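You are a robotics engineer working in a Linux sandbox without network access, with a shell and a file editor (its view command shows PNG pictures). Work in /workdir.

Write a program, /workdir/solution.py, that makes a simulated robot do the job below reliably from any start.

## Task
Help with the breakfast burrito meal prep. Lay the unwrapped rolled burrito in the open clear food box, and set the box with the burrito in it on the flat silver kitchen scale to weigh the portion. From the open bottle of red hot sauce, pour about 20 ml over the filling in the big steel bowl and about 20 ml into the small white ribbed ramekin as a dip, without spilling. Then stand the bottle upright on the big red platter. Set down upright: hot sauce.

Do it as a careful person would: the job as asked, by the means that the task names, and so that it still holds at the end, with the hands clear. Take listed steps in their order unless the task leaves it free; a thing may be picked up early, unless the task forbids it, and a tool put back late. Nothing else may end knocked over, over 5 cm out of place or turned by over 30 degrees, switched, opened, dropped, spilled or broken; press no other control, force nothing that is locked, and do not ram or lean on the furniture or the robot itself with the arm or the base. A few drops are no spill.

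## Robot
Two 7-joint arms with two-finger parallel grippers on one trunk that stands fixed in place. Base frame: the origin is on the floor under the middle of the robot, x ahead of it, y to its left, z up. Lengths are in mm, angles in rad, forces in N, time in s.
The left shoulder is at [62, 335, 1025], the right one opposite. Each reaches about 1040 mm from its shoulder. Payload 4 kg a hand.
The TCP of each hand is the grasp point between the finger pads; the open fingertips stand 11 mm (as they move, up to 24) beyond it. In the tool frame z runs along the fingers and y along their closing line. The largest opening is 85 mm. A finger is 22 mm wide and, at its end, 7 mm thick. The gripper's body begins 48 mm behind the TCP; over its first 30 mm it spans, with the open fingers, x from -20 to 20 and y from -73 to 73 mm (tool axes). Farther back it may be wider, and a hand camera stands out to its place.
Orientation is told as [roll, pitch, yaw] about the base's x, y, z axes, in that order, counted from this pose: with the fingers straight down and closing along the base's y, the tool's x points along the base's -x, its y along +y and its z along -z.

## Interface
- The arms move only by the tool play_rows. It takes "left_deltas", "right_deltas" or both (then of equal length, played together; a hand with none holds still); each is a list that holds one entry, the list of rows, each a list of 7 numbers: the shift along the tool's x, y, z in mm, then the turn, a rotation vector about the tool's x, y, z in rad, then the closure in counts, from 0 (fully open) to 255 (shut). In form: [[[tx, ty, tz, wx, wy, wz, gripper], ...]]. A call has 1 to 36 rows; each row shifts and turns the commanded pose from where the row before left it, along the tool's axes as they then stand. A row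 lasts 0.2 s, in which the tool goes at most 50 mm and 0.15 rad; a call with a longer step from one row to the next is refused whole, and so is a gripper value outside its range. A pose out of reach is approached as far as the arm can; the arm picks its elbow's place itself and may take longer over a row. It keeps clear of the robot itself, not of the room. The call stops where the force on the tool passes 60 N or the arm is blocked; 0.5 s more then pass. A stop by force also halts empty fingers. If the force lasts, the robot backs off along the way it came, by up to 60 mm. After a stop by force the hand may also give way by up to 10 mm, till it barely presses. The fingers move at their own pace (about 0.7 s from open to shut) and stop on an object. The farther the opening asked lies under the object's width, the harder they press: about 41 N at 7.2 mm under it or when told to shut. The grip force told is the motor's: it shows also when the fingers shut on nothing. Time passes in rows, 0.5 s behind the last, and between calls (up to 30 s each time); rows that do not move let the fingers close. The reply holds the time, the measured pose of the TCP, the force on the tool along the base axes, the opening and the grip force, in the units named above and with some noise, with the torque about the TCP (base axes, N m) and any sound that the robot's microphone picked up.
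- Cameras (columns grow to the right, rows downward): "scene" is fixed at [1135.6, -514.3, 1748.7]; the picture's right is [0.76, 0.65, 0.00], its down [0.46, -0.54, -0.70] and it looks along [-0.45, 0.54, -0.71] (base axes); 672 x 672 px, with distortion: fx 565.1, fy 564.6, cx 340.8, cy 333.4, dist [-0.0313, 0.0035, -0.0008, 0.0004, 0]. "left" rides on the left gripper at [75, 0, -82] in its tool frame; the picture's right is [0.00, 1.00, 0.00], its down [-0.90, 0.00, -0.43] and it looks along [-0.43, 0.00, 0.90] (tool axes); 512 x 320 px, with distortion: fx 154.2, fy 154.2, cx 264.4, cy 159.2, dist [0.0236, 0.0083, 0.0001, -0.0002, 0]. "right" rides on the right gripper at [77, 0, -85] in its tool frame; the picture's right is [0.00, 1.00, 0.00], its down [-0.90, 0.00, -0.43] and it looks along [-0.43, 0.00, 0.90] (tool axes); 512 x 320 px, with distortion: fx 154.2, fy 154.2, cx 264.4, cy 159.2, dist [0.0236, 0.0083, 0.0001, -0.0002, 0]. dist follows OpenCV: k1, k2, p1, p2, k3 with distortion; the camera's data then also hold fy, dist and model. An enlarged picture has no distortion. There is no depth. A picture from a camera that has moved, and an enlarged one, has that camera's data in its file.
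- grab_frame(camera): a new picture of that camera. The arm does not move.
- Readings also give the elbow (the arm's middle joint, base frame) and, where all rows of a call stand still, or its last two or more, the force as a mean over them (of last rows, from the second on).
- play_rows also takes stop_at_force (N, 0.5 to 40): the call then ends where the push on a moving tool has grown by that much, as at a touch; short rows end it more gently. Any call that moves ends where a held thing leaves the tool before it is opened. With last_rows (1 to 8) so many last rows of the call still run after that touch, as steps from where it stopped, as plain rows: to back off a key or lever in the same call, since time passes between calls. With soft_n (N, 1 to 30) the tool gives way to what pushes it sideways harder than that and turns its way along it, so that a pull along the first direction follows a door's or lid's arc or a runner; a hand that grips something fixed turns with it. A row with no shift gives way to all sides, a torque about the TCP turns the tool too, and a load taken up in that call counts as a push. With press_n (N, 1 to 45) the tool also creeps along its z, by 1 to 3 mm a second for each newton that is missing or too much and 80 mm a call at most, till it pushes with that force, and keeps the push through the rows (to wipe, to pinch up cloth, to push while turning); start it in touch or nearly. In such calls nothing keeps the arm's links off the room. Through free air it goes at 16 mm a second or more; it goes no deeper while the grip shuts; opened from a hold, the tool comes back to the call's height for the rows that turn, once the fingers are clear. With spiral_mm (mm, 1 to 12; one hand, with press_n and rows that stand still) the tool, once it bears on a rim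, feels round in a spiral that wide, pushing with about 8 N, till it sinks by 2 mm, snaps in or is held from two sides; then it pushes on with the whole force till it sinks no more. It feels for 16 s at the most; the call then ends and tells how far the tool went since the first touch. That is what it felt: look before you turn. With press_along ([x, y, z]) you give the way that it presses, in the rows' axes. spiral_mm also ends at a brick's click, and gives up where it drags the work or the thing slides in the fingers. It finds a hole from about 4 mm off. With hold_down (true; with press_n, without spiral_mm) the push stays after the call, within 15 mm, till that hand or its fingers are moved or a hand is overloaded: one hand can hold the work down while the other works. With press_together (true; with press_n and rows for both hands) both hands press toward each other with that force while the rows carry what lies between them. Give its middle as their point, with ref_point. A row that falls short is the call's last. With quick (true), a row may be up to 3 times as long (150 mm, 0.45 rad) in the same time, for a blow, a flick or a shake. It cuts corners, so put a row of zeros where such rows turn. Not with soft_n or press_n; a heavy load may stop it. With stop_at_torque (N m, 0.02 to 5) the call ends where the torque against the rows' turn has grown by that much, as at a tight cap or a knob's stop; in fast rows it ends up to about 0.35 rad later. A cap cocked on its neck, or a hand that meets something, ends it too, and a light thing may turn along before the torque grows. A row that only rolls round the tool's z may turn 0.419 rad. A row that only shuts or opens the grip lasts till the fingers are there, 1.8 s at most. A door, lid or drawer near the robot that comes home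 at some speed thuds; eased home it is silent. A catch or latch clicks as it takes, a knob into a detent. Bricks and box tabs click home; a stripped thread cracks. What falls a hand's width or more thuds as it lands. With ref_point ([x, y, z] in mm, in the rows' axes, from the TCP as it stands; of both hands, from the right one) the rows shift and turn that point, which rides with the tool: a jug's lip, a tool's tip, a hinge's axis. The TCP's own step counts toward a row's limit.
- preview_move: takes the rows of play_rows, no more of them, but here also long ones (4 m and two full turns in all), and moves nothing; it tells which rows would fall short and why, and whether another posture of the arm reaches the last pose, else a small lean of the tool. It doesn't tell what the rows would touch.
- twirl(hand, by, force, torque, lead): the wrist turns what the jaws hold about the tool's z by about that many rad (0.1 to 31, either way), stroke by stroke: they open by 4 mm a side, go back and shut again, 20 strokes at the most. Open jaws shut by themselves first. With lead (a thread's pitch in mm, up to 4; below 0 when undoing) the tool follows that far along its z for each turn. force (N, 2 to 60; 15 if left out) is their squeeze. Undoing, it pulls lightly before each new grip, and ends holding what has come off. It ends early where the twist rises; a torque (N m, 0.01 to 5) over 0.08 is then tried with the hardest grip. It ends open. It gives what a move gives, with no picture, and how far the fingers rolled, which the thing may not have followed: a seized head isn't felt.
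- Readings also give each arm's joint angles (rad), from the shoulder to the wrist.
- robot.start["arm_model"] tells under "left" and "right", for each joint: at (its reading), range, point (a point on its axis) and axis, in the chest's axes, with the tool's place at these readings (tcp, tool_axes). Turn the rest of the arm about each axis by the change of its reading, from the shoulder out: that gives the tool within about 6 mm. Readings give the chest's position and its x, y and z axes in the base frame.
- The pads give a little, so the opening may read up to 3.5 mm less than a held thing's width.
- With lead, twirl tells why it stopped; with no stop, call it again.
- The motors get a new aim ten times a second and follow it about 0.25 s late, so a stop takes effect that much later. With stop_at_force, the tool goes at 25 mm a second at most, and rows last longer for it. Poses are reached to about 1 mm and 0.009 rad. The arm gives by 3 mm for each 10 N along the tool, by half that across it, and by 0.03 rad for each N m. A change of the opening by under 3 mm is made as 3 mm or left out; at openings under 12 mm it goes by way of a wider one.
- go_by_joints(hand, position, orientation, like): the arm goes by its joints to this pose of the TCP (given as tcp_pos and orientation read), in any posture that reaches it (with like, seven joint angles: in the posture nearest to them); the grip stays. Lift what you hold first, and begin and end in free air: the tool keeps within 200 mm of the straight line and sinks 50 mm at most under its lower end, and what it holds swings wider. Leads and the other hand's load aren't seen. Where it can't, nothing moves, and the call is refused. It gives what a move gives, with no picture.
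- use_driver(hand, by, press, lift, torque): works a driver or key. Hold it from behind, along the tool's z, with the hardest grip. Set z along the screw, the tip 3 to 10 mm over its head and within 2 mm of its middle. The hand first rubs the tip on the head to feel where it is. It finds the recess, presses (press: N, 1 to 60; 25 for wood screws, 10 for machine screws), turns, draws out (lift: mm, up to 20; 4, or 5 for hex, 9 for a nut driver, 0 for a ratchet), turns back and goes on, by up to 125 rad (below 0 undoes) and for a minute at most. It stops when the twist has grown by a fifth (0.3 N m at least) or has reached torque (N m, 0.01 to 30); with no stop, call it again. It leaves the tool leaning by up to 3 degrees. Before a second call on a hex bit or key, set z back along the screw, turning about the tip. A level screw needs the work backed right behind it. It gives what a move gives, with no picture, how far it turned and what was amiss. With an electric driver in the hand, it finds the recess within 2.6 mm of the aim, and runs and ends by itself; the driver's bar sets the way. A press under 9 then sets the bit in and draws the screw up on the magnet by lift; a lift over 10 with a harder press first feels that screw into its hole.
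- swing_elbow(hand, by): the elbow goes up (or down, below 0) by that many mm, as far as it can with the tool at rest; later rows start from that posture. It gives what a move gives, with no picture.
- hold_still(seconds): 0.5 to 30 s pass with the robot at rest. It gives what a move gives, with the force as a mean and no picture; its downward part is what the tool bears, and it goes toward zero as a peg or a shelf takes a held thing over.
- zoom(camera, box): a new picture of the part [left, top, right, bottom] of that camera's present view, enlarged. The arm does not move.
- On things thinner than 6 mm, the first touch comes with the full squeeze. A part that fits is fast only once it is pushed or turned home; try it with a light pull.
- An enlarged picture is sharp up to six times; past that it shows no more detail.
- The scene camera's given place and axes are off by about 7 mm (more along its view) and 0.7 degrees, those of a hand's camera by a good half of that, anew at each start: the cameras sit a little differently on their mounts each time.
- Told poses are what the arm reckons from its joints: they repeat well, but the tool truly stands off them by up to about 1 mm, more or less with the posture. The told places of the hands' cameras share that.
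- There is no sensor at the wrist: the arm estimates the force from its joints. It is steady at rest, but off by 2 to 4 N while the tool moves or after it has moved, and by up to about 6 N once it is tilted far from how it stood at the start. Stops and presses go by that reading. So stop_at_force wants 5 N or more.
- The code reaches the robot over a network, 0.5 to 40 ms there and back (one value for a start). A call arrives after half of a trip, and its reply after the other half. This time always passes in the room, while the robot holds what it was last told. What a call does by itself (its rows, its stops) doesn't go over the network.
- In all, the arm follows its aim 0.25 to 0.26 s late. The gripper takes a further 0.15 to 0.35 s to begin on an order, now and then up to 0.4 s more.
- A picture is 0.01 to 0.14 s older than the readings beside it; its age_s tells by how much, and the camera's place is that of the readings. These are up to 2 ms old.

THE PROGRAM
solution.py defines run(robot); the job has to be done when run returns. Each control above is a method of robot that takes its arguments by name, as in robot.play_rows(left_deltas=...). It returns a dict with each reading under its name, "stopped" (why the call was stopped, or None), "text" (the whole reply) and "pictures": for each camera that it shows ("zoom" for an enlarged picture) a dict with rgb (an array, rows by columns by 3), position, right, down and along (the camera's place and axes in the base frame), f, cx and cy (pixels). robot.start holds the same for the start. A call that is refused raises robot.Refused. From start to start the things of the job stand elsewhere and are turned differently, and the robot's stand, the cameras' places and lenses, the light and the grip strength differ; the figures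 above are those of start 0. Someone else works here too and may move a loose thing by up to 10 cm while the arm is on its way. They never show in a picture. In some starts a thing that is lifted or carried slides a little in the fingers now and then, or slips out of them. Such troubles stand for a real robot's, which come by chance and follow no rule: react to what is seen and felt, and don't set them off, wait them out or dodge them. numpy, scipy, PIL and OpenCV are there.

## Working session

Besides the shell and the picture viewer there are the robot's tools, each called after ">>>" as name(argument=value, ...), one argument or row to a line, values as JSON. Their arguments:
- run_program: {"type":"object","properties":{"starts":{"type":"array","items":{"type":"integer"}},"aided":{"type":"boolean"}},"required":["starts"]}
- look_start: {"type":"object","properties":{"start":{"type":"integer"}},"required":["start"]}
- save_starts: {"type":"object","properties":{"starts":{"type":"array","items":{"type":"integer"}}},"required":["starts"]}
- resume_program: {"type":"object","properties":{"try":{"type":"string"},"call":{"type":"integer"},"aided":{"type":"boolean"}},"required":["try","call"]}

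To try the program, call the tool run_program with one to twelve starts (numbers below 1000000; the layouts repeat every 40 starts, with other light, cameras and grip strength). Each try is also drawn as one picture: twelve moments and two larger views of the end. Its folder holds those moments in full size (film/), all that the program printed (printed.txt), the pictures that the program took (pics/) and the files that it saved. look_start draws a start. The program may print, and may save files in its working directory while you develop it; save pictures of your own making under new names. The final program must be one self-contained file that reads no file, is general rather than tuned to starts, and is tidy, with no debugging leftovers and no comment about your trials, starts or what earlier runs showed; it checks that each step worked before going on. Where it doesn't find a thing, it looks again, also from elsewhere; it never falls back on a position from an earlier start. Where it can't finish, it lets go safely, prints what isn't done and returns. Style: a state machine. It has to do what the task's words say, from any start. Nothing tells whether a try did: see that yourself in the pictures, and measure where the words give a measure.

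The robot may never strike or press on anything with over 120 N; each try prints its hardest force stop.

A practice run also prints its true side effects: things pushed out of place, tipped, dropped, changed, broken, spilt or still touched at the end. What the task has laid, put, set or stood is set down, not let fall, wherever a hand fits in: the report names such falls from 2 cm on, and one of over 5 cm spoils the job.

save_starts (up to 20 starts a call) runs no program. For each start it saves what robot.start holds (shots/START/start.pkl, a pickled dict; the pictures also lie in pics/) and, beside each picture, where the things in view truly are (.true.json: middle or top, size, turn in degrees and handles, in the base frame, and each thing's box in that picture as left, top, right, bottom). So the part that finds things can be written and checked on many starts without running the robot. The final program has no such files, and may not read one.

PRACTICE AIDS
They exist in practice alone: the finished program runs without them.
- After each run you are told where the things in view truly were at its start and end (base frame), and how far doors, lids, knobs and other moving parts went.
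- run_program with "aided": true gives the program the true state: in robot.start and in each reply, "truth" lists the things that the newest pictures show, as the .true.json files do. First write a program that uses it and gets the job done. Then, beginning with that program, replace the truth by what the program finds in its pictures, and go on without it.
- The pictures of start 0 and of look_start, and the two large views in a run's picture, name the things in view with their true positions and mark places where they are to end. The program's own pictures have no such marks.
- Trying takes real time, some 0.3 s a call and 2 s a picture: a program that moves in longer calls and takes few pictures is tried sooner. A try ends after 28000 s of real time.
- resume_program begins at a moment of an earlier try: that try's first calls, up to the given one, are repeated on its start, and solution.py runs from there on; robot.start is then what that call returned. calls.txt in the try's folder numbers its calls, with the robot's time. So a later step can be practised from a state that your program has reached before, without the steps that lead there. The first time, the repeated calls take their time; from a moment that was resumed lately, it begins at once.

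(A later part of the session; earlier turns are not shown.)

```bash
cd /workdir; cat src/a_base.py src/b_vision.py
```

```text
"""Burrito meal prep: box the burrito, weigh it, pour two portions of hot sauce.

Lengths are in mm and in the base frame. Angles are in rad, except the bottle's
tilt while pouring, which is in degrees.
"""
from collections import Counter
from contextlib import suppress
from enum import Enum, auto
from itertools import chain, product
from operator import itemgetter
from typing import NamedTuple

import cv2
import numpy as np
from scipy.spatial.transform import Rotation

# ------------------------------------------------------------------ the things

COUNTER = 910.0
PLATTER_SIZE, PLATTER_FLOOR, PLATTER_RIM = (403.0, 380.0), 914.0, 934.0
PLATTER_FLAT = 135.0                    # radius of its level middle
SCALE_SIZE, PAN = (220.0, 170.0), 928.0
PAN_OFFSET = 18.0                       # from the scale's middle, away from its display
BOX_RIM, BOX_FLOOR, BOX_HEIGHT = (162.0, 90.0), (130.0, 58.0), 61.0
BOX_DRAFT = np.radians(7)
BURRITO_SIZE, BURRITO_HEIGHT = (105.0, 47.0), 39.0
BOWL_RADIUS, BOWL_RIM, FILLING = 157.0, 1015.0, 985.0
SPOON_REACH, SPOON_TOP = 215.0, 1045.0  # how far its handle stands out of the bowl
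RAMEKIN_RADIUS, RAMEKIN_HEIGHT = 45.0, 46.0
BOTTLE_RADIUS, BOTTLE_HEIGHT = 23.0, 183.0
COLLAR_HEIGHT, COLLAR_RADIUS = 166.0, 13.1
NAMES = ("platter", "bowl", "scale", "ramekin", "burrito", "bottle", "box")

# The bottle's content in ml: what it keeps back at a tilt, and what it holds
# when the sauce creeps to within TONGUE_GAP of the collar at a tilt.
KEPT_TILT = (80.0, 86.0, 89.3, 92.6, 95.0, 97.0, 99.2, 100.2, 104.0, 112.0)
KEPT_ML = (134.0, 92.0, 67.0, 41.8, 26.0, 17.5, 11.3, 8.9, 4.0, 0.0)
TONGUE_TILT = (76.0, 84.0, 87.9, 88.8, 91.9, 95.1, 102.0)
TONGUE_ML = (140.0, 94.0, 67.0, 60.8, 41.8, 26.0, 6.0)
TONGUE_GAP = 21.0
PORTION = 20.0

# ------------------------------------------------------------------- the robot

SIDES = {"left": 1, "right": -1}
UPPER_ARM, FOREARM, WRIST_TO_TCP = 420.8, 314.4, 309.5
FULL_OPENING = 85.0
FINGERS_DOWN = np.diag([-1.0, 1.0, -1.0])
CAMERA_MOUNT = np.array([76.0, 0.0, -83.0])
# Balls (x, y, z, radius) in tool axes that fill the hand behind its fingers.
HAND_BALLS = np.array([
    [0, 53, -60, 20], [0, -53, -60, 20], [0, 0, -95, 38], [0, 0, -160, 46], [0, 0, -235, 46],
    [0, 0, -310, 50], [-38, 0, -105, 27], [80, 0, -100, 24], [55, 0, -150, 30]], float)

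UP = np.array([0.0, 0.0, 1.0])
rad = np.radians


class Trouble(Exception):
    """A step did not go as it should."""


class FellShort(Trouble):
    """An arm did not get as far as it was told to."""


def tongue_tilt(content):
    return np.interp(content, TONGUE_ML[::-1], TONGUE_TILT[::-1])


def keeping_tilt(content):
    return np.interp(content, KEPT_ML[::-1], KEPT_TILT[::-1])


# -------------------------------------------------------------------- geometry

def heading(angle):
    return np.array([np.cos(angle), np.sin(angle), 0.0])


def bearing(vector):
    return np.arctan2(vector[1], vector[0])


def flat_distance(a, b):
    return np.hypot(a[0] - b[0], a[1] - b[1])


def at_height(point, z):
    return np.array([point[0], point[1], z])


def wrap(angle, period=2 * np.pi):
    return (angle + period / 2) % period - period / 2


def about(axis, angle):
    return cv2.Rodrigues(np.asarray(axis, float) * angle)[0]


def turn_between(a, b):
    """The rotation vector, in the axes a, that leads to the axes b."""
    return Rotation.from_matrix(a.T @ b).as_rotvec()


def tool_axes(azimuth, pitch):
    """Fingers along the azimuth and pitched down, closing level, camera on top."""
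    z = heading(azimuth) * np.cos(pitch) - UP * np.sin(pitch)
    y = heading(azimuth - np.pi / 2)
    return np.column_stack([np.cross(y, z), y, z])


def oblong(size, corner, spacing):
    """Points round a rectangle with rounded corners, and the outward normals there."""
    angles = np.concatenate([np.linspace(k, k + 1, 24) for k in range(4)]) * np.pi / 2
    quarters = np.repeat([[1, 1], [-1, 1], [-1, -1], [1, -1]], 24, axis=0)
    ring = quarters * (np.array(size) / 2 - corner) + corner * np.c_[np.cos(angles), np.sin(angles)]
    ring, angles = np.vstack([ring, ring[:1]]), np.append(angles, 2 * np.pi)
    run = np.append(0, np.cumsum(np.linalg.norm(np.diff(ring, axis=0), axis=1)))
    stops = np.linspace(0, run[-1], int(run[-1] / spacing), endpoint=False)
    x, y, normal = (np.interp(stops, run, values) for values in (ring[:, 0], ring[:, 1], angles))
    return np.c_[x, y, 0 * x], np.c_[np.cos(normal), np.sin(normal), 0 * x]


class Place(NamedTuple):
    """Where a thing is: the middle of its foot, and the direction of its length."""
    p: np.ndarray
    yaw: float = 0.0

    def at(self, local):
        return self.p + np.asarray(local, float) @ about(UP, self.yaw).T


class Pose(NamedTuple):
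    """The TCP and the tool's axes."""
    p: np.ndarray
    R: np.ndarray

    def at(self, local):
        return self.p + np.asarray(local, float) @ self.R.T

    def local(self, point):
        return (point - self.p) @ self.R

    def moved(self, shift):
        return Pose(self.p + shift, self.R)

    def back(self, distance):
        return self.moved(-distance * self.R[:, 2])

    def toward(self, other, part):
        return Pose(self.p + part * (other.p - self.p),
                    self.R @ about(turn_between(self.R, other.R), part))

    def carrying(self, source, goal):
        """The pose that brings a thing, gripped like this at source, to goal."""
        turn = about(UP, goal.yaw - source.yaw)
        return Pose(goal.p + turn @ (self.p - source.p), turn @ self.R)


# -------------------------------------------------------------------- the arms

class Link:
    """The robot, with its latest readings."""

    def __init__(self, robot):
        self.robot = robot
        self.readings = robot.start

    def act(self, control, **arguments):
        try:
            self.readings = getattr(self.robot, control)(**arguments)
        except self.robot.Refused as refusal:
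            raise Trouble(f"a move was refused: {refusal}") from None
        return self.readings["stopped"]

    def wait(self, seconds):
        self.act("hold_still", seconds=seconds)

    def picture(self, camera, box=None):
        if box is None:
            return self.robot.grab_frame(camera=camera)["pictures"][camera]
        return self.robot.zoom(camera=camera, box=[int(edge) for edge in box])["pictures"]["zoom"]


class Arm:
    """One arm: what it can reach, and how it is moved."""

    def __init__(self, link, side):
        self.link, self.side, self.sign = link, side, SIDES[side]
        self.shoulder = np.array([60.0, 330.0 * self.sign, 1025.0])
        self.aim = self.pose
        self.closure = 0

    def reading(self, name):
        return self.link.readings[f"{self.side}_{name}"]

    @property
    def pose(self):
        turn = Rotation.from_euler("xyz", self.reading("orientation")).as_matrix()
        return Pose(np.array(self.reading("tcp_pos"), float), turn @ FINGERS_DOWN)

    @property
    def commanded(self):
        """The pose from which rows count: the last aim, unless the TCP is measured to have drifted from it."""
        drift = self.pose.p - self.aim.p
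        return self.aim.moved(drift) if np.linalg.norm(drift) > 1.8 else self.aim

    def azimuth_of(self, point):
        return bearing(point - self.shoulder)

    def stretch(self, pose):
        return np.linalg.norm(pose.back(WRIST_TO_TCP).p - self.shoulder)

    def joints(self, pose):
        """Joint angles for a pose, with the elbow up and the forearm least twisted."""
        wrist = pose.back(WRIST_TO_TCP).p - self.shoulder
        cosine = (wrist @ wrist - UPPER_ARM ** 2 - FOREARM ** 2) / (2 * UPPER_ARM * FOREARM)
        elbow = np.arccos(np.clip(cosine, -1, 1))
        lift = (np.arctan2(np.hypot(*wrist[:2]), wrist[2])
                - np.arctan2(FOREARM * np.sin(elbow), UPPER_ARM + FOREARM * np.cos(elbow)))
        rest = (about(UP, bearing(wrist)) @ about([0, 1, 0], lift + elbow)).T @ pose.R @ about(UP, np.pi)
        twist = wrap(np.arctan2(rest[1, 2], rest[0, 2]), np.pi)
        rest = about(UP, -twist) @ rest
        bend, roll = np.arctan2(rest[0, 2], rest[2, 2]), np.arctan2(rest[1, 0], rest[1, 1])
        return np.array([-self.sign * bearing(wrist), lift, 0.0, elbow,
                         self.sign * twist, bend, self.sign * roll])

    def wound_up(self):
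        """Whether the shoulder has turned so far from its plain posture that its range may run out."""
        return abs(self.reading("joint angles")[0] - self.joints(self.aim)[0]) > 1.6

    def strain(self, pose):
        """Near 0 for an easy pose, about 1 for a hard one, infinite out of reach."""
        stretch = self.stretch(pose)
        if not 270 < stretch < 725:
            return np.inf
        bend, roll = np.abs(self.joints(pose)[5:])
        if bend > 1.95 or roll > 2.8:
            return np.inf
        return (max(0, stretch - 640) / 70) ** 2 + (max(0, bend - 1.6) / 0.3) ** 2

    def within_reach(self, pose):
        """The pose, drawn in toward the shoulder as far as is needed to reach it."""
        wrist = pose.back(WRIST_TO_TCP).p - self.shoulder
        excess = np.hypot(*wrist[:2]) - np.sqrt(max(0, 726 ** 2 - wrist[2] ** 2))
        return pose.moved(-max(0, excess) * heading(bearing(wrist)))

    def row(self, a, b):
        return [*map(float, a.local(b.p)), *map(float, turn_between(a.R, b.R)), self.closure]

    def rows(self, way, step, turn):
        """Rows from the commanded pose through the poses of the way, eased at both ends."""
        way = [self.commanded, *way]
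        spans = [max(np.linalg.norm(b.p - a.p) / step, np.linalg.norm(turn_between(a.R, b.R)) / turn, 1e-6)
                 for a, b in zip(way, way[1:])]
        marks = np.append(0, np.cumsum(spans))
        count = 1 if marks[-1] < 0.5 else int(np.ceil(marks[-1])) + 2
        pace = np.minimum(3, np.minimum(np.arange(1, count + 1), np.arange(count, 0, -1)))
        poses = [way[0]]
        for index in np.interp(np.cumsum(pace) / pace.sum() * marks[-1], marks, range(len(way))):
            leg = min(int(index), len(spans) - 1)
            poses.append(way[leg].toward(way[leg + 1], index - leg))
        return [self.row(a, b) for a, b in zip(poses, poses[1:])]

    def can_follow(self, way):
        way = [self.commanded, *way]
        rows = [self.row(a, b) for a, b in zip(way, way[1:])]
        try:
            reply = self.link.robot.preview_move(**{f"{self.side}_deltas": [rows]})
        except self.link.robot.Refused:
            return False
        return "fall short" not in reply["text"]

    def play(self, rows, **options):
        for first in range(0, len(rows), 36):
            stopped = self.link.act("play_rows", **{f"{self.side}_deltas": [rows[first:first + 36]]}, **options)
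            if stopped:
                self.aim = self.pose
                return stopped
        return None

    def glide(self, *way, step=35.0, turn=0.11):
        """Go through the poses in straight lines."""
        rows, self.aim = self.rows(way, step, turn), way[-1]
        stopped = self.play(rows)
        if stopped:
            raise Trouble(f"the {self.side} arm stopped: {stopped}")
        if np.linalg.norm(self.pose.p - self.aim.p) > 8:
            self.aim = self.pose
            raise FellShort(f"the {self.side} arm fell short of its aim")

    def feel(self, goal, step=5.0, force=8.0):
        """Go toward the pose until something is touched; tell how much of the way is left."""
        rows, self.aim = self.rows([goal], step, 0.05), goal
        self.play(rows, stop_at_force=force)
        return np.linalg.norm(self.pose.p - goal.p)

    def swing(self, goal):
        """Go to a pose in free air by the joints."""
        self.link.act("go_by_joints", hand=self.side, position=goal.p.tolist(),
                      orientation=Rotation.from_matrix(goal.R @ FINGERS_DOWN).as_euler("xyz").tolist(),
                      like=self.joints(goal).tolist())
        self.aim = self.pose
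        if self.link.readings["stopped"]:
            raise Trouble(f"the {self.side} arm stopped: {self.link.readings['stopped']}")

    def set_opening(self, width):
        """Ask for an opening; the fingers take it with the next rows."""
        self.closure = int(round(255 * (1 - width / FULL_OPENING)))

    def grip(self, width):
        self.set_opening(width)
        self.play([[0, 0, 0, 0, 0, 0, self.closure]])


# ---------------------------------------------------------------------- vision

NECK_GRAIN = 0.25       # mm per sample on the bottle's neck
LEAST_SEEN = 0.6        # a trait of which less is in sight counts for less


def redness(rgb):
    """About 0.7 on sauce and red plastic, near 0 on everything pale."""
    red, green, blue = np.moveaxis(rgb, -1, 0)
    return (red - green - np.abs(green - blue) / 2) / (red + 10)


def ramp(values, low, high):
    return np.clip((values - low) / (high - low), 0, 1)


def edge_map(rgb, grain, faint=0.004):
    """Edges as complex numbers: twice their direction, and a strength up to 1."""
    level = cv2.GaussianBlur(np.log(rgb + 20), (0, 0), 0.9 / grain)
    dx, dy = (cv2.Sobel(level, -1, *order) / (8 * grain) for order in ((1, 0), (0, 1)))
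    xx, xy, yy = (cv2.GaussianBlur(part.mean(axis=2), (0, 0), 1.1) for part in (dx * dx, dx * dy, dy * dy))
    return (xx - yy + 2j * xy) / (xx + yy + faint ** 2)


def bold_edge_map(rgb, grain):
    return edge_map(rgb, grain, faint=0.035)


def glint_map(rgb, grain):
    """Strong edges of any direction, as on the thread of a glass neck."""
    return ramp(np.abs(bold_edge_map(rgb, grain)), 0.1, 0.6)


def busy_map(rgb, grain):
    level = np.log(rgb.mean(axis=2) + 20)
    detail = np.abs(cv2.GaussianBlur(level, (0, 0), 1.5 / grain) - cv2.GaussianBlur(level, (0, 0), 6 / grain))
    return ramp(cv2.GaussianBlur(detail, (0, 0), 3 / grain), 0.015, 0.06)


def red_map(rgb, grain):
    return ramp(redness(rgb), 0.2, 0.4)


def warm_map(rgb, grain):
    red, green, blue = np.moveaxis(rgb, -1, 0)
    return ramp((green - blue) / (green + 10), 0.15, 0.35) * (red > green)


def pale_map(rgb, grain):
    colourless = ramp(rgb.min(axis=2) / (rgb.max(axis=2) + 5), 0.45, 0.65)
    return colourless * ramp(rgb.max(axis=2), 40, 70)


def display_map(rgb, grain):
    """Greener than what is round it."""
    red, green, blue = np.moveaxis(rgb, -1, 0)
    greenness = np.clip((green - (red + blue) / 2) / (green + 10), -0.05, 0.2)
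    return ramp(greenness - cv2.blur(greenness, (int(80 / grain),) * 2), 0.015, 0.045)


def tortilla_map(rgb, grain):
    """Pale, and yellower than what is round it."""
    yellowness = np.clip((rgb[..., 1] - rgb[..., 2]) / (rgb[..., 1] + 10), -0.1, 0.2)
    return pale_map(rgb, grain) * ramp(yellowness - cv2.blur(yellowness, (int(120 / grain),) * 2), 0.005, 0.03)


class Camera:
    """A camera's place and lens."""

    def __init__(self, picture, shift=None):
        self.lens = picture
        self.size = np.array(np.shape(picture["rgb"])[1::-1])
< truncated lines 389-398 >
..., depth = np.moveaxis((points - self.position) @ self.axes.T, -1, 0)
        x, y = (np.clip(value / np.maximum(depth, 1e-3), -8, 8) for value in (x, y))
        if self.lens.get("dist") is not None:
            k1, k2, p1, p2, k3 = self.lens["dist"]
            r2 = np.minimum(x * x + y * y, 4)
            gain = 1 + k1 * r2 + k2 * r2 ** 2 + k3 * r2 ** 3
            x, y = (x * gain + 2 * p1 * x * y + p2 * (r2 + 2 * x * x),
                    y * gain + 2 * p2 * x * y + p1 * (r2 + 2 * y * y))
        f = self.lens["f"]
        return np.stack([self.lens["cx"] + f * x, self.lens["cy"] + self.lens.get("fy", f) * y], -1)

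    def box_round(self, points):
        """The part of the picture that holds the points: left, top, right, bottom."""
        pixels = self.project(points)
        low = np.clip(pixels.min(axis=0), 0, self.size - 60)
        return [*low, *np.clip(pixels.max(axis=0), low + 60, self.size)]


class View(Camera):
    """A picture with its camera."""

    def __init__(self, picture):
        super().__init__(picture)
        self.rgb = np.asarray(picture["rgb"], np.float32)
        self.seen = np.ones(self.rgb.shape[:2], np.float32)

    def hide(self, points):
        """Mark what lies behind the hull of the points as out of sight."""
        cv2.fillConvexPoly(self.seen, cv2.convexHull(self.project(points).astype(np.int32)), 0)

    def hide_gripper(self, pose, opening):
        inner = opening / 2 - 2
        parts = [[(13, inner, 25), (13, inner + 13, 25), (17, inner, -22), (17, inner + 24, -18)],
                 [(21, inner, -20), (21, inner + 26, -18), (21, 76, -48), (21, 76, -85), (21, 8, -75)],
                 [(22, 0, -50), (22, 45, -50), (40, 0, -85), (40, 45, -85)]]
        for part, side in product(parts, (1, -1)):
            self.hide(pose.at(np.vstack([np.array(part) * (face, side, 1) for face in (1, -1)])))

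    def sample(self, points):
        """The colours at a grid of points, and whether each of them is in sight."""
        pixels = self.project(points).astype(np.float32)
        return (cv2.remap(self.rgb, pixels, None, cv2.INTER_LINEAR, borderMode=cv2.BORDER_REPLICATE),
                cv2.remap(self.seen, pixels, None, cv2.INTER_NEAREST))


class Grid(NamedTuple):
    """A level square of points, with x along the columns and y along the rows."""
    centre: np.ndarray
    cells: int          # from the centre to the edge
    grain: float

    def points(self):
        x, y = np.meshgrid(*[np.arange(-self.cells, self.cells + 1) * self.grain] * 2)
        return self.centre + np.stack([x, y, 0 * x], -1)


class Flat(NamedTuple):
    """A cue at points on one level of a thing. At weight 1 it must be there, at -1 it must not."""
    cue: object
    weight: float
    height: float
    points: np.ndarray
    normals: np.ndarray = None

    def moved(self, x, y):
        return self._replace(points=self.points + (x, y, 0))

    def reach(self, grain):
        return int(np.linalg.norm(self.points, axis=1).max() / grain) + 2

    def stamps(self, yaw, grain):
        """Correlation kernels: one for the points, two more for an outline's direction."""
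        cells, reach = (self.points @ about(UP, yaw).T)[:, :2] / grain, self.reach(grain)
        values = [np.ones(len(cells))]
        if self.normals is not None:
            doubled = 2 * (bearing(self.normals.T) + yaw)
            values += [np.cos(doubled), np.sin(doubled)]
        kernels = np.zeros((len(values), 2 * reach + 1, 2 * reach + 1), np.float32)
        corner = np.floor(cells).astype(int)
        for offset, (kernel, value) in product(product((0, 1), repeat=2), zip(kernels, values)):
            column, row = (corner + offset + reach).T
            np.add.at(kernel, (row, column), value * np.prod(1 - np.abs(cells - corner - offset), axis=1))
        return kernels / len(cells)

    def shares(self, view, grid, yaws):
        """How much of the cue shows, for the thing at each yaw and each cell of the grid."""
        border, split = self.reach(grid.grain), 3 if grid.grain > 2 else 1
        size = 2 * (grid.cells + border) + 1
        plane = Grid(grid.centre + UP * self.height, size * split // 2, grid.grain / split)
        rgb, seen = view.sample(plane.points())
        cue = self.cue(rgb, plane.grain) * seen
        seen, *maps = (cv2.resize(part.astype(np.float32), (size, size), interpolation=cv2.INTER_AREA)
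                       for part in ([seen, cue] if self.normals is None else [seen, cue.real, cue.imag]))
        for yaw in yaws:
            kernels = self.stamps(yaw, grid.grain)
            share = sum(cv2.filter2D(part, -1, kernel) for part, kernel in zip(maps, kernels[-len(maps):]))
            share /= np.maximum(LEAST_SEEN, cv2.filter2D(seen, -1, kernels[0]))
            yield share[border:-border, border:-border]


class Facing(NamedTuple):
    """A cue along a curve on a round thing, told as: toward the camera, to the side, up."""
    cue: object
    weight: float
    curve: np.ndarray

    def shares(self, view, grid, yaws):
        feet = grid.points()
        toward = (view.position - feet) * (1, 1, 0)
        toward /= np.linalg.norm(toward, axis=-1, keepdims=True) + 1e-9
        axes = np.stack([toward, np.cross(UP, toward), 0 * toward + UP], -2)
        pixels = view.project(feet[:, :, None] + self.curve @ axes)
        column, row = np.moveaxis(np.clip(pixels + 1.5, 0, view.size + 1).astype(int), -1, 0)
        seen, values = (np.pad(part, 1)[row, column] for part in (view.seen, self.cue(view.rgb, 1.0)))
        if np.iscomplexobj(values):
            values = -(values * np.exp(-2j * bearing(np.gradient(pixels, axis=2).T).T)).real
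        yield (values * seen).mean(axis=2) / np.maximum(LEAST_SEEN, seen.mean(axis=2))


def outline(weight, height, size, corner):
    return Flat(edge_map, weight, height, *oblong(size, corner, 1.0))


def circle(weight, height, radius):
    return outline(weight, height, (2 * radius, 2 * radius), radius)


def patch(cue, weight, height, size, corner, depth=np.inf):
    """An oblong, or the band of that depth inside its edge."""
    insets = np.arange(0, min(depth, min(size) / 2 - 1), 1.5)
    rings = [oblong(np.array(size) - 2 * inset, max(corner - inset, 0.1), 1.5)[0] for inset in insets]
    return Flat(cue, weight, height, np.vstack(rings))


def disc(cue, weight, height, outer, inner=0):
    return patch(cue, weight, height, (2 * outer, 2 * outer), outer, outer - inner)


def arcs(cue, weight, heights, radius, span):
    """The near part of rings round an upright thing, to span degrees on either side."""
    angles = rad(np.linspace(-span, span, 9 if len(heights) == 1 else 5))
    return Facing(cue, weight, np.array([radius * heading(a) + UP * z for z in heights for a in angles]))


def flank(weight, low, high, aside):
    return Facing(bold_edge_map, weight, np.array([[0, aside, z] for z in np.linspace(low, high, 7)]))


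class Model(NamedTuple):
    shape: list         # traits that fix where the thing is
    marks: list         # further traits that tell it from other things
    period: float       # the turn after which it looks the same; 0 if it is round
    enough: float       # the least score that counts as a find


MODELS = {
    "platter": Model([disc(red_map, 1.0, 20, 190), disc(red_map, -0.8, 24, 225, 200)], [], 0, 0.5),
    "bowl": Model([disc(warm_map, 1.0, FILLING - COUNTER, 100), circle(0.7, BOWL_RIM - COUNTER, BOWL_RADIUS - 3)],
                  [disc(busy_map, 1.0, FILLING - COUNTER, 100)], 0, 0.45),
    "scale": Model([outline(1.0, 17, SCALE_SIZE, 18), patch(pale_map, 0.7, 18, (200, 150), 10),
                    patch(display_map, 0.3, 18, (20, 54), 3).moved(-84, 0)],
                   [patch(display_map, 0.7, 18, (20, 54), 3).moved(-84, 0),
                    patch(busy_map, -0.9, 18, (110, 130), 10)], 2 * np.pi, 0.42),
    "ramekin": Model([circle(1.0, RAMEKIN_HEIGHT - 2, RAMEKIN_RADIUS), circle(0.9, RAMEKIN_HEIGHT - 2, 38),
                      disc(pale_map, 1.0, RAMEKIN_HEIGHT, 44, 38)], [], 0, 0.5),
    "box": Model([outline(1.0, BOX_HEIGHT - 2, (159, 87), 22), outline(0.6, 2, BOX_FLOOR, 14)],
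                 [patch(pale_map, 1.0, 30, (140, 70), 14), patch(busy_map, -0.9, 30, (140, 70), 14)], np.pi, 0.4),
    "burrito": Model([patch(tortilla_map, 1.0, 24, (96, 40), 14), patch(tortilla_map, -0.8, 20, (135, 80), 30, 10),
                      outline(0.7, 22, BURRITO_SIZE, 16)], [patch(red_map, 0.6, 20, (140, 85), 30, 12)], np.pi, 0.4),
    "bottle": Model([arcs(red_map, 0.9, (12, 28, 44), BOTTLE_RADIUS, 55),
                     arcs(bold_edge_map, 0.4, (2,), BOTTLE_RADIUS - 1, 60),
                     flank(0.6, 10, 85, BOTTLE_RADIUS), flank(0.6, 10, 85, -BOTTLE_RADIUS),
                     arcs(red_map, 0.6, (COLLAR_HEIGHT,), COLLAR_RADIUS, 75),
                     arcs(bold_edge_map, 0.5, (COLLAR_HEIGHT - 3,), COLLAR_RADIUS, 75),
                     arcs(glint_map, 0.9, (173, 177, 181), 11, 60),
                     arcs(bold_edge_map, 0.5, (BOTTLE_HEIGHT - 1,), 10, 160)], [], 0, 0.05),
}


def scores(view, traits, grid, yaws):
    """How well the traits fit at each yaw and each cell of the grid."""
    total = np.ones((len(yaws), 2 * grid.cells + 1, 2 * grid.cells + 1), np.float32)
    for trait in traits:
        for layer, share in zip(total, trait.shares(view, grid, yaws)):
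            layer *= 1 - max(trait.weight, 0) + trait.weight * np.clip(share, 0, 1)
    return total


def peak(total, grid, yaws):
    layer, row, column = np.unravel_index(total.argmax(), total.shape)
    return float(total.max()), Place(grid.points()[row, column], yaws[layer])


def candidates(view, name, grid, allowed, count=3):
    """The places on the grid that look most like the thing, as (score, place)."""
    model, points = MODELS[name], grid.points()
    yaws = np.arange(0, model.period, rad(6)) if model.period else [0.0]
    total = scores(view, model.shape + model.marks, grid, yaws) * allowed(points)
    found = []
    for _ in range(count):
        found.append(peak(total, grid, yaws))
        total *= np.linalg.norm(points - found[-1][1].p, axis=-1) > 90
    return found


def ranked(finds):
    """The distinct places among the candidates of several views, first those that more views agree on."""
    def support(find):
        near = ([score for score, place in view if flat_distance(place.p, find[1].p) < 45] for view in finds)
        return find[0] + sum(max(group, default=0) for group in near)

    places = []
    for _, place in sorted(chain(*finds), key=support, reverse=True):
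        if all(flat_distance(place.p, other.p) >= 45 for other in places):
            places.append(place)
    return places


def fit(view, name, guess, radius):
    """The best fit of the thing's shape near a guess, as (score, place); in doubt, the nearer one."""
    model, score, place = MODELS[name], 0.0, guess
    for reach, grain, turns in ((radius, 3.0, range(-90, 90, 5)), (6, 1.0, range(-4, 5))):
        grid, turns = Grid(place.p, int(reach / grain), grain), np.array(turns if model.period else [0])
        far = ramp(np.linalg.norm(grid.points() - place.p, axis=-1), 9, 24) + ramp(np.abs(turns), 8, 20)[:, None, None]
        yaws = place.yaw + rad(turns)
        score, place = peak(scores(view, model.shape, grid, yaws) * (1 - far / 7), grid, yaws)
    return score, place


def mount_error(view, pose):
    """How far a hand camera sits off its told place, in tool axes, by the pale sides of the open finger pads."""
    top, inner, outer, root = 11.0, 43.6, 49.6, -26.0
    run = np.arange(root + 2, 0, 2)
    edges = ([(inner, z, 1, 0) for z in run] + [(outer, z, -1, 0) for z in run]
             + [(y, root, 0, 1) for y in np.linspace(inner + 1, outer - 1, 8)])
    pairs = [[pose.at((top, side * (y + step * dy), z + step * dz)) for y, z, dy, dz in edges for side in (1, -1)]
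             for step in (0.7, -0.7)]
    best = np.zeros(3)
    for step, count in ((1.2, 14), (0.3, 4)):
        errors = best + step * np.array(list(product(range(-count, count + 1), repeat=3)))
        pale, dark = (view.sample(points - errors[:, None] @ pose.R.T)[0].sum(axis=2) + 10 for points in pairs)
        contrast = np.tanh(2 * np.log(pale / dark)).mean(axis=1)
        best = errors[contrast.argmax()]
    return best if contrast.max() > 0.5 else np.zeros(3)


def spoon_bearing(view, bowl):
    """The direction in which the dark handle of the spoon crosses the bowl's rim."""
    angles, radii = np.meshgrid(rad(np.arange(0, 360, 2)), np.arange(125, 185, 5), indexing="ij")
    grid = np.stack([radii * np.cos(angles), radii * np.sin(angles), spoon_height(radii) - 12 - bowl.p[2]], -1)
    rgb, seen = view.sample(bowl.p + grid)
    darkness = ((1 - ramp(rgb.max(axis=2) / np.median(rgb.max(axis=2)), 0.4, 0.9)) * seen).mean(axis=1)
    return angles[np.argmax(sum(np.roll(darkness, k) for k in range(-2, 3))), 0]


def spoon_height(radius):
    return BOWL_RIM + (SPOON_TOP - BOWL_RIM) * (radius - 110) / (SPOON_REACH - 110)


class Neck:
    """The neck of the bottle in the hand, seen from the side."""

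    def __init__(self, view, collar, axis):
        self.view, self.axis = view, axis
        self.across = np.cross(collar - view.position, axis)
        self.across /= -np.copysign(np.linalg.norm(self.across), self.across[2])     # downward
        facing = np.cross(self.across, axis)
        facing *= np.sign(facing @ (view.position - collar))
        angles, heights = rad(np.arange(-50, 51, 4))[:, None], np.arange(-45, 24, NECK_GRAIN)
        arc = COLLAR_RADIUS * (np.sin(angles) * self.across + np.cos(angles) * facing)
        profile = self.red(collar + heights[:, None, None] * axis + arc).mean(axis=1)
        lags = np.abs(np.arange(-9, 9.1, NECK_GRAIN))
        inside, outside = lags < 2.4, lags > 5
        band = np.convolve(profile, inside / inside.sum() - outside / outside.sum(), "same")
        best = np.argmax(band - np.abs(heights) / 150)
        self.found, self.slide = band[best] > 0.3, heights[best]
        self.collar = collar + self.slide * axis

    def red(self, points, least=0.33):
        rgb, seen = self.view.sample(points)
        return ((redness(cv2.GaussianBlur(rgb, (0, 0), 1)) > least) * seen).astype(np.uint8)

    def sauce_gap(self):
        """How far short of the collar the sauce along the lower side of the tipped bottle ends."""
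        depths, offsets = np.arange(10, 60, NECK_GRAIN), np.arange(1.5, 25, NECK_GRAIN)
        glass = offsets < np.interp(depths, (30, 64), (11, BOTTLE_RADIUS))[:, None]
        least = np.interp(depths, (35, 41), (0.33, 0.23))[:, None]      # the shoulder's sheen makes the sauce paler
        red = self.red(self.collar - depths[:, None, None] * self.axis + offsets[:, None] * self.across, least) * glass
        _, labels = cv2.connectedComponents(red)
        sauce = np.isin(labels, np.setdiff1d(labels[depths > 52], 0))
        return depths[sauce.sum(axis=1) * NECK_GRAIN > 0.7].min(initial=depths[-1])
```

```bash
cd /workdir; cat src/c_plan.py
```

```text
# -------------------------------------------------------------------- planning

BOX_OPENING, LOADED_OPENING, BURRITO_OPENING = 40.0, 28.0, 72.0
BOTTLE_PITCH, BOTTLE_GRIP = rad(15), 80.0
SAG = 0.11      # how far a held thing may hang down, for each mm from the grip
FOOTPRINTS = {  # upright posts that cover a thing: along its length, radius, height
    "platter": [(0, 205, PLATTER_RIM - COUNTER)],
    "bowl": [(0, BOWL_RADIUS + 3, BOWL_RIM - COUNTER)]
    + [(r, 18, spoon_height(r) - COUNTER) for r in np.linspace(120, SPOON_REACH - 15, 5)],
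    "scale": [(x, 102, PAN - COUNTER + 3) for x in (-35, 35)],
    "ramekin": [(0, RAMEKIN_RADIUS, RAMEKIN_HEIGHT)],
    "burrito": [(x, 26, BURRITO_HEIGHT + 2) for x in (-28, 0, 28)],
    "bottle": [(0, BOTTLE_RADIUS, BOTTLE_HEIGHT)],
    "box": [(x, 49, BOX_HEIGHT) for x in (-38, 0, 38)],
}


def hand_balls(opening):
    fingers = [[0, side * (opening / 2 + y), z, radius]
               for side in (1, -1) for y, z, radius in ((4, 10, 11), (10, -20, 15))]
    return np.vstack([HAND_BALLS, fingers])


class Load(NamedTuple):
    """A thing in the hand: the grasp, and the place from which it was taken."""
    name: str
    grasp: Pose
    source: Place

    def pose_for(self, place):
        return self.grasp.carrying(self.source, place)

    def point(self, height):
        """A point over the thing's foot, in tool axes."""
        return self.grasp.local(self.source.p + UP * height)

    def balls(self, opening):
        """Balls in tool axes that stand for the hand and the thing."""
        if self.name == "bottle":
            centres = np.outer((20, 50, 80, 110, 145, 170), UP)
            radii = np.where(centres[:, 2] < 115, BOTTLE_RADIUS, COLLAR_RADIUS + 2)
        else:
            centres = oblong(BOX_RIM if self.name == "box" else BURRITO_SIZE, 15, 30)[0]
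            centres[:, 2] -= SAG * flat_distance(self.source.at(centres).T, self.grasp.p)
            radii = np.zeros(len(centres))
        return np.vstack([hand_balls(opening), np.c_[self.grasp.local(self.source.at(centres)), radii]])

    def slid(self, rise):
        """The load once it has slid up between the pads by that much."""
        return self._replace(grasp=self.grasp.moved(-rise * UP))


UPRIGHT_BOTTLE = Load("bottle", Pose(UP * BOTTLE_GRIP, tool_axes(0, BOTTLE_PITCH)), Place(np.zeros(3)))


class Layout(dict):
    """The last seen place of each thing that stands somewhere."""

    def settled(self, name, place):
        """The place, at the height of what the thing would stand on there."""
        z = COUNTER
        if name in ("box", "burrito", "bottle"):
            for base, radius, top in (("platter", 180, PLATTER_FLOOR), ("scale", 90, PAN)):
                if base in self and flat_distance(place.p, self[base].p) < radius:
                    z = top
        return Place(at_height(place.p, z), place.yaw)

    def is_free(self, name, points):
        """Whether a thing that has not been handled yet could be at each of the points."""
        earlier = () if name == "burrito" else NAMES[:NAMES.index(name)]
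        others = Layout({other: self[other] for other in earlier if other in self})
        free = np.ones(points.shape[:-1], bool)
        for x, y, radius, _ in others.posts()[1:]:
            free &= np.hypot(points[..., 0] - x, points[..., 1] - y) > radius + (20 if radius > 50 else 0)
        return free

    def boxed(self):
        """Whether the burrito lies in the box."""
        box = self["box"]
        along, across, _ = np.abs((self["burrito"].p - box.p) @ about(UP, box.yaw))
        return along < 35 and across < 22 and abs(wrap(self["burrito"].yaw - box.yaw, np.pi)) < rad(30)

    def pan(self):
        return at_height(self["scale"].at([PAN_OFFSET, 0, 0]), PAN)

    def posts(self, without=(), floor=COUNTER):
        """What is in the way, as rows of x, y, radius and top."""
        posts = [[0, 0, 1e5, floor]]
        for name, place in self.items():
            if name not in without:
                posts += [[*place.at([x, 0, 0])[:2], radius, place.p[2] + height]
                          for x, radius, height in FOOTPRINTS[name]]
        return np.array(posts)

    def with_(self, **places):
        return Layout({**self, **places})


def clearance(pose, balls, posts):
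    centres = pose.at(balls[:, :3])[:, None]
    beside = np.maximum(0, np.linalg.norm(centres[..., :2] - posts[:, :2], axis=-1) - posts[:, 2])
    return (np.hypot(beside, np.maximum(0, centres[..., 2] - posts[:, 3])) - balls[:, 3:]).min()


def hardship(arm, poses, balls, posts):
    """The cost of poses by how near they come to the arm's limits and to other things."""
    total = 0.0
    for pose in poses:
        total += arm.strain(pose)
        gap = clearance(pose, balls, posts) if total < np.inf else 0
        if gap <= 0:
            return np.inf
        total += 3 * max(0, 1 - gap / 22) ** 2
    return total


def cheapest(options, what):
    """Of (cost, option) pairs, the option of least cost."""
    cost, option = min(options, key=itemgetter(0), default=(np.inf, None))
    if cost == np.inf:
        raise Trouble(f"found no way to {what}")
    return option


def route(arm, goal, balls, posts, margin):
    """The lowest way up, across and down to the goal that stays clear by the margin."""
    start = arm.aim
    for z in np.arange(max(start.p[2], goal.p[2]), 1400, 8):
        a, b = (arm.within_reach(Pose(at_height(pose.p, z), pose.R)) for pose in (start, goal))
        if all(clearance(a.toward(b, part), balls, posts) >= margin for part in np.linspace(0, 1, 25)):
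            return [a, b, goal]
    raise Trouble("found no free way")


def look_pose(arm, point, swerve=0.0):
    """A pose whose camera looks steeply down on the point, past the fingers."""
    azimuth = arm.azimuth_of(point) + swerve
    axes = tool_axes(azimuth, rad(48))
    camera = at_height(point, max(point[2] + 270, 1250)) - 130 * heading(azimuth)
    return arm.within_reach(Pose(camera - axes @ CAMERA_MOUNT, axes))


def overview_pose(arm, point):
    """A pose whose camera looks straight down from high over the point."""
    axes = tool_axes(arm.azimuth_of(point), rad(60))
    return arm.within_reach(Pose(at_height(point, COUNTER + 490) - axes @ CAMERA_MOUNT, axes))


def rest_pose(arm):
    azimuth = arm.sign * rad(55)
    return Pose(at_height(arm.shoulder + 400 * heading(azimuth), 1230), tool_axes(azimuth, rad(65)))


def box_pinches(box, walls, pitches):
    """Poses that pinch the middle of a wall at the rim, leaning with the wall."""
    for wall, way, pitch in product(walls, (1, -1), pitches):
        outward = box.yaw + wall * np.pi / 2
        axes = about(heading(outward + np.pi / 2), BOX_DRAFT) @ tool_axes(outward + way * np.pi / 2, rad(pitch))
        height = BOX_HEIGHT + np.interp(pitch, (50, 65), (-4, 2))
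        yield pitch, Pose(box.p + heading(outward) * (BOX_RIM[wall % 2] / 2 - 4) + UP * height, axes)


def burrito_grasps(burrito):
    for way, pitch in product((0, np.pi), (72, 65, 58)):
        yield pitch, Pose(burrito.p + UP * 33, tool_axes(burrito.yaw + way, rad(pitch)))


def laying_poses(grasp, box):
    """The poses that hold the burrito as deep in the box as leaves the fingers room to open."""
    depth = np.interp(np.degrees(np.arcsin(-grasp.R[2, 2])), (58, 72), (9, 11.5))
    for way in (0, np.pi):
        turn = about(UP, box.yaw + way - bearing(grasp.R[:, 2]))
        yield Pose(box.p + UP * (BOX_HEIGHT - depth), turn @ grasp.R)


def plan_box_pinch(arm, layout, loaded):
    posts = layout.posts(without=("box", "burrito") if loaded else ("box",))
    walls, pitches = ((1, 3), (78, 70, 62, 54)) if loaded else (range(4), (70, 60, 50, 42, 35))
    for pitch, pinch in box_pinches(layout["box"], walls, pitches):
        cost = hardship(arm, [pinch, pinch.moved(UP * 30)], hand_balls(BOX_OPENING), posts)
        yield cost + ((pitches[0] - pitch) / 25) ** 2, pinch


def plan_burrito_grasp(arm, layout):
    posts = layout.posts(without=("burrito", "platter"))
    for pitch, grasp in burrito_grasps(layout["burrito"]):
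        cost = hardship(arm, [grasp], hand_balls(BURRITO_OPENING), posts) + ((72 - pitch) / 12) ** 2
        yield cost + min(arm.strain(pose) for pose in laying_poses(grasp, layout["box"])), grasp


def plan_stage(arm, layout, load):
    """Places for the box on the platter, from which the burrito is best laid into it."""
    middle, burrito = at_height(layout["platter"].p, PLATTER_FLOOR), layout["burrito"]
    floor = oblong(BOX_FLOOR, 14, 20)[0]
    posts = layout.posts(without=("platter",))
    balls = load.balls(BOX_OPENING)
    away = bearing(middle - burrito.p)
    for distance, aside, yaw in product((20, 45, 70), (-0.7, 0, 0.7), rad(np.arange(0, 360, 15))):
        place = Place(middle + distance * heading(away + aside), yaw)
        overhang = np.linalg.norm(place.at(floor) - middle, axis=1).max() - PLATTER_FLAT
        pose = load.pose_for(place)
        cost = hardship(arm, [pose.moved(UP * 36)], balls, posts) if overhang < 0 else np.inf
        if cost < np.inf:
            cost += min(option[0] for option in plan_burrito_grasp(arm, layout.with_(box=place)))
            cost += 0.5 * wrap(bearing(pose.R[:, 2]) - arm.azimuth_of(middle)) ** 2
            yield cost + max(0, 1 + overhang / 30) ** 2, place


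def plan_weighing(arm, layout, load):
    posts = layout.posts(without=("scale",))
    for quarter in range(4):
        place = Place(layout.pan(), layout["scale"].yaw + quarter * np.pi / 2)
        pose = load.pose_for(place)
        cost = hardship(arm, [pose], hand_balls(LOADED_OPENING), posts)
        yield cost + 0.5 * wrap(bearing(pose.R[:, 2]) - arm.azimuth_of(place.p)) ** 2, place


def plan_bottle_grasp(arm, layout, foot):
    """Level grasps of the bottle at that place, with room to come in and to lift."""
    posts = layout.posts(without=("bottle",))
    for swerve in rad(np.arange(-90, 91, 10)):
        grasp = Pose(foot + UP * BOTTLE_GRIP, tool_axes(arm.azimuth_of(foot) + swerve, BOTTLE_PITCH))
        cost = hardship(arm, [grasp, grasp.back(40), grasp.back(75)], hand_balls(FULL_OPENING), posts)
        cost += hardship(arm, [grasp.moved(UP * rise) for rise in (30, 60)], hand_balls(2 * BOTTLE_RADIUS), posts)
        yield cost + 2 * swerve ** 2, grasp


class Pour(NamedTuple):
    """A way to tip the bottle so that its mouth comes down over a spot."""
    spot: np.ndarray
    azimuth: float      # of the fingers while the bottle is upright
    aside: float        # from that azimuth to the direction in which the bottle tips

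    def pose(self, tilt, load):
        tilt, ahead = rad(tilt), self.azimuth + self.aside
        axes = about(heading(ahead + np.pi / 2), tilt) @ tool_axes(self.azimuth, BOTTLE_PITCH)
        short = 8 + (BOTTLE_HEIGHT - BOTTLE_GRIP) * (1 - np.sin(min(tilt, np.pi / 2)))
        rise = (BOTTLE_HEIGHT - 25) * max(0, np.cos(tilt))
        return Pose(self.spot - short * heading(ahead) + rise * UP - axes @ load.point(BOTTLE_HEIGHT), axes)

    def way(self, arm, load, tilts):
        return [arm.within_reach(self.pose(tilt, load)) if tilt < 60 else self.pose(tilt, load) for tilt in tilts]


def pour_spots(layout, vessel):
    """Points over the vessel for the bottle's mouth, as (cost, point)."""
    place = layout[vessel]
    if vessel == "ramekin":
        return [(rise / 40, place.p + UP * (100 + rise)) for rise in (0, 20, 40, 70)]
    spots = [(radius, place.yaw + off) for radius in (50, 75) for off in rad(np.arange(45, 316, 22.5))]
    return [(rise / 40 + radius / 100, at_height(place.p + radius * heading(angle), BOWL_RIM + 65 + rise))
            for radius, angle in spots for rise in (0, 15, 35) if radius * abs(wrap(angle - place.yaw)) > 55]


def plan_pour(arm, layout, vessel, load=UPRIGHT_BOTTLE):
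    balls = load.balls(2 * BOTTLE_RADIUS)
    posts = layout.posts(without=("bottle",), floor=COUNTER + 25)
    for (cost, spot), swerve, aside in product(pour_spots(layout, vessel), (-25, -10, 5, 20), (-75, -62, 62, 75)):
        pour = Pour(spot, arm.azimuth_of(spot) + rad(swerve) * np.sign(aside), rad(aside))
        cost += hardship(arm, pour.way(arm, load, (97, 85)), balls, posts)
        if cost < np.inf:
            cost += hardship(arm, pour.way(arm, load, (65, 35, 0)), balls, posts) / 4
            yield cost + (swerve / 40) ** 2 + (75 - abs(aside)) / 30, pour
```

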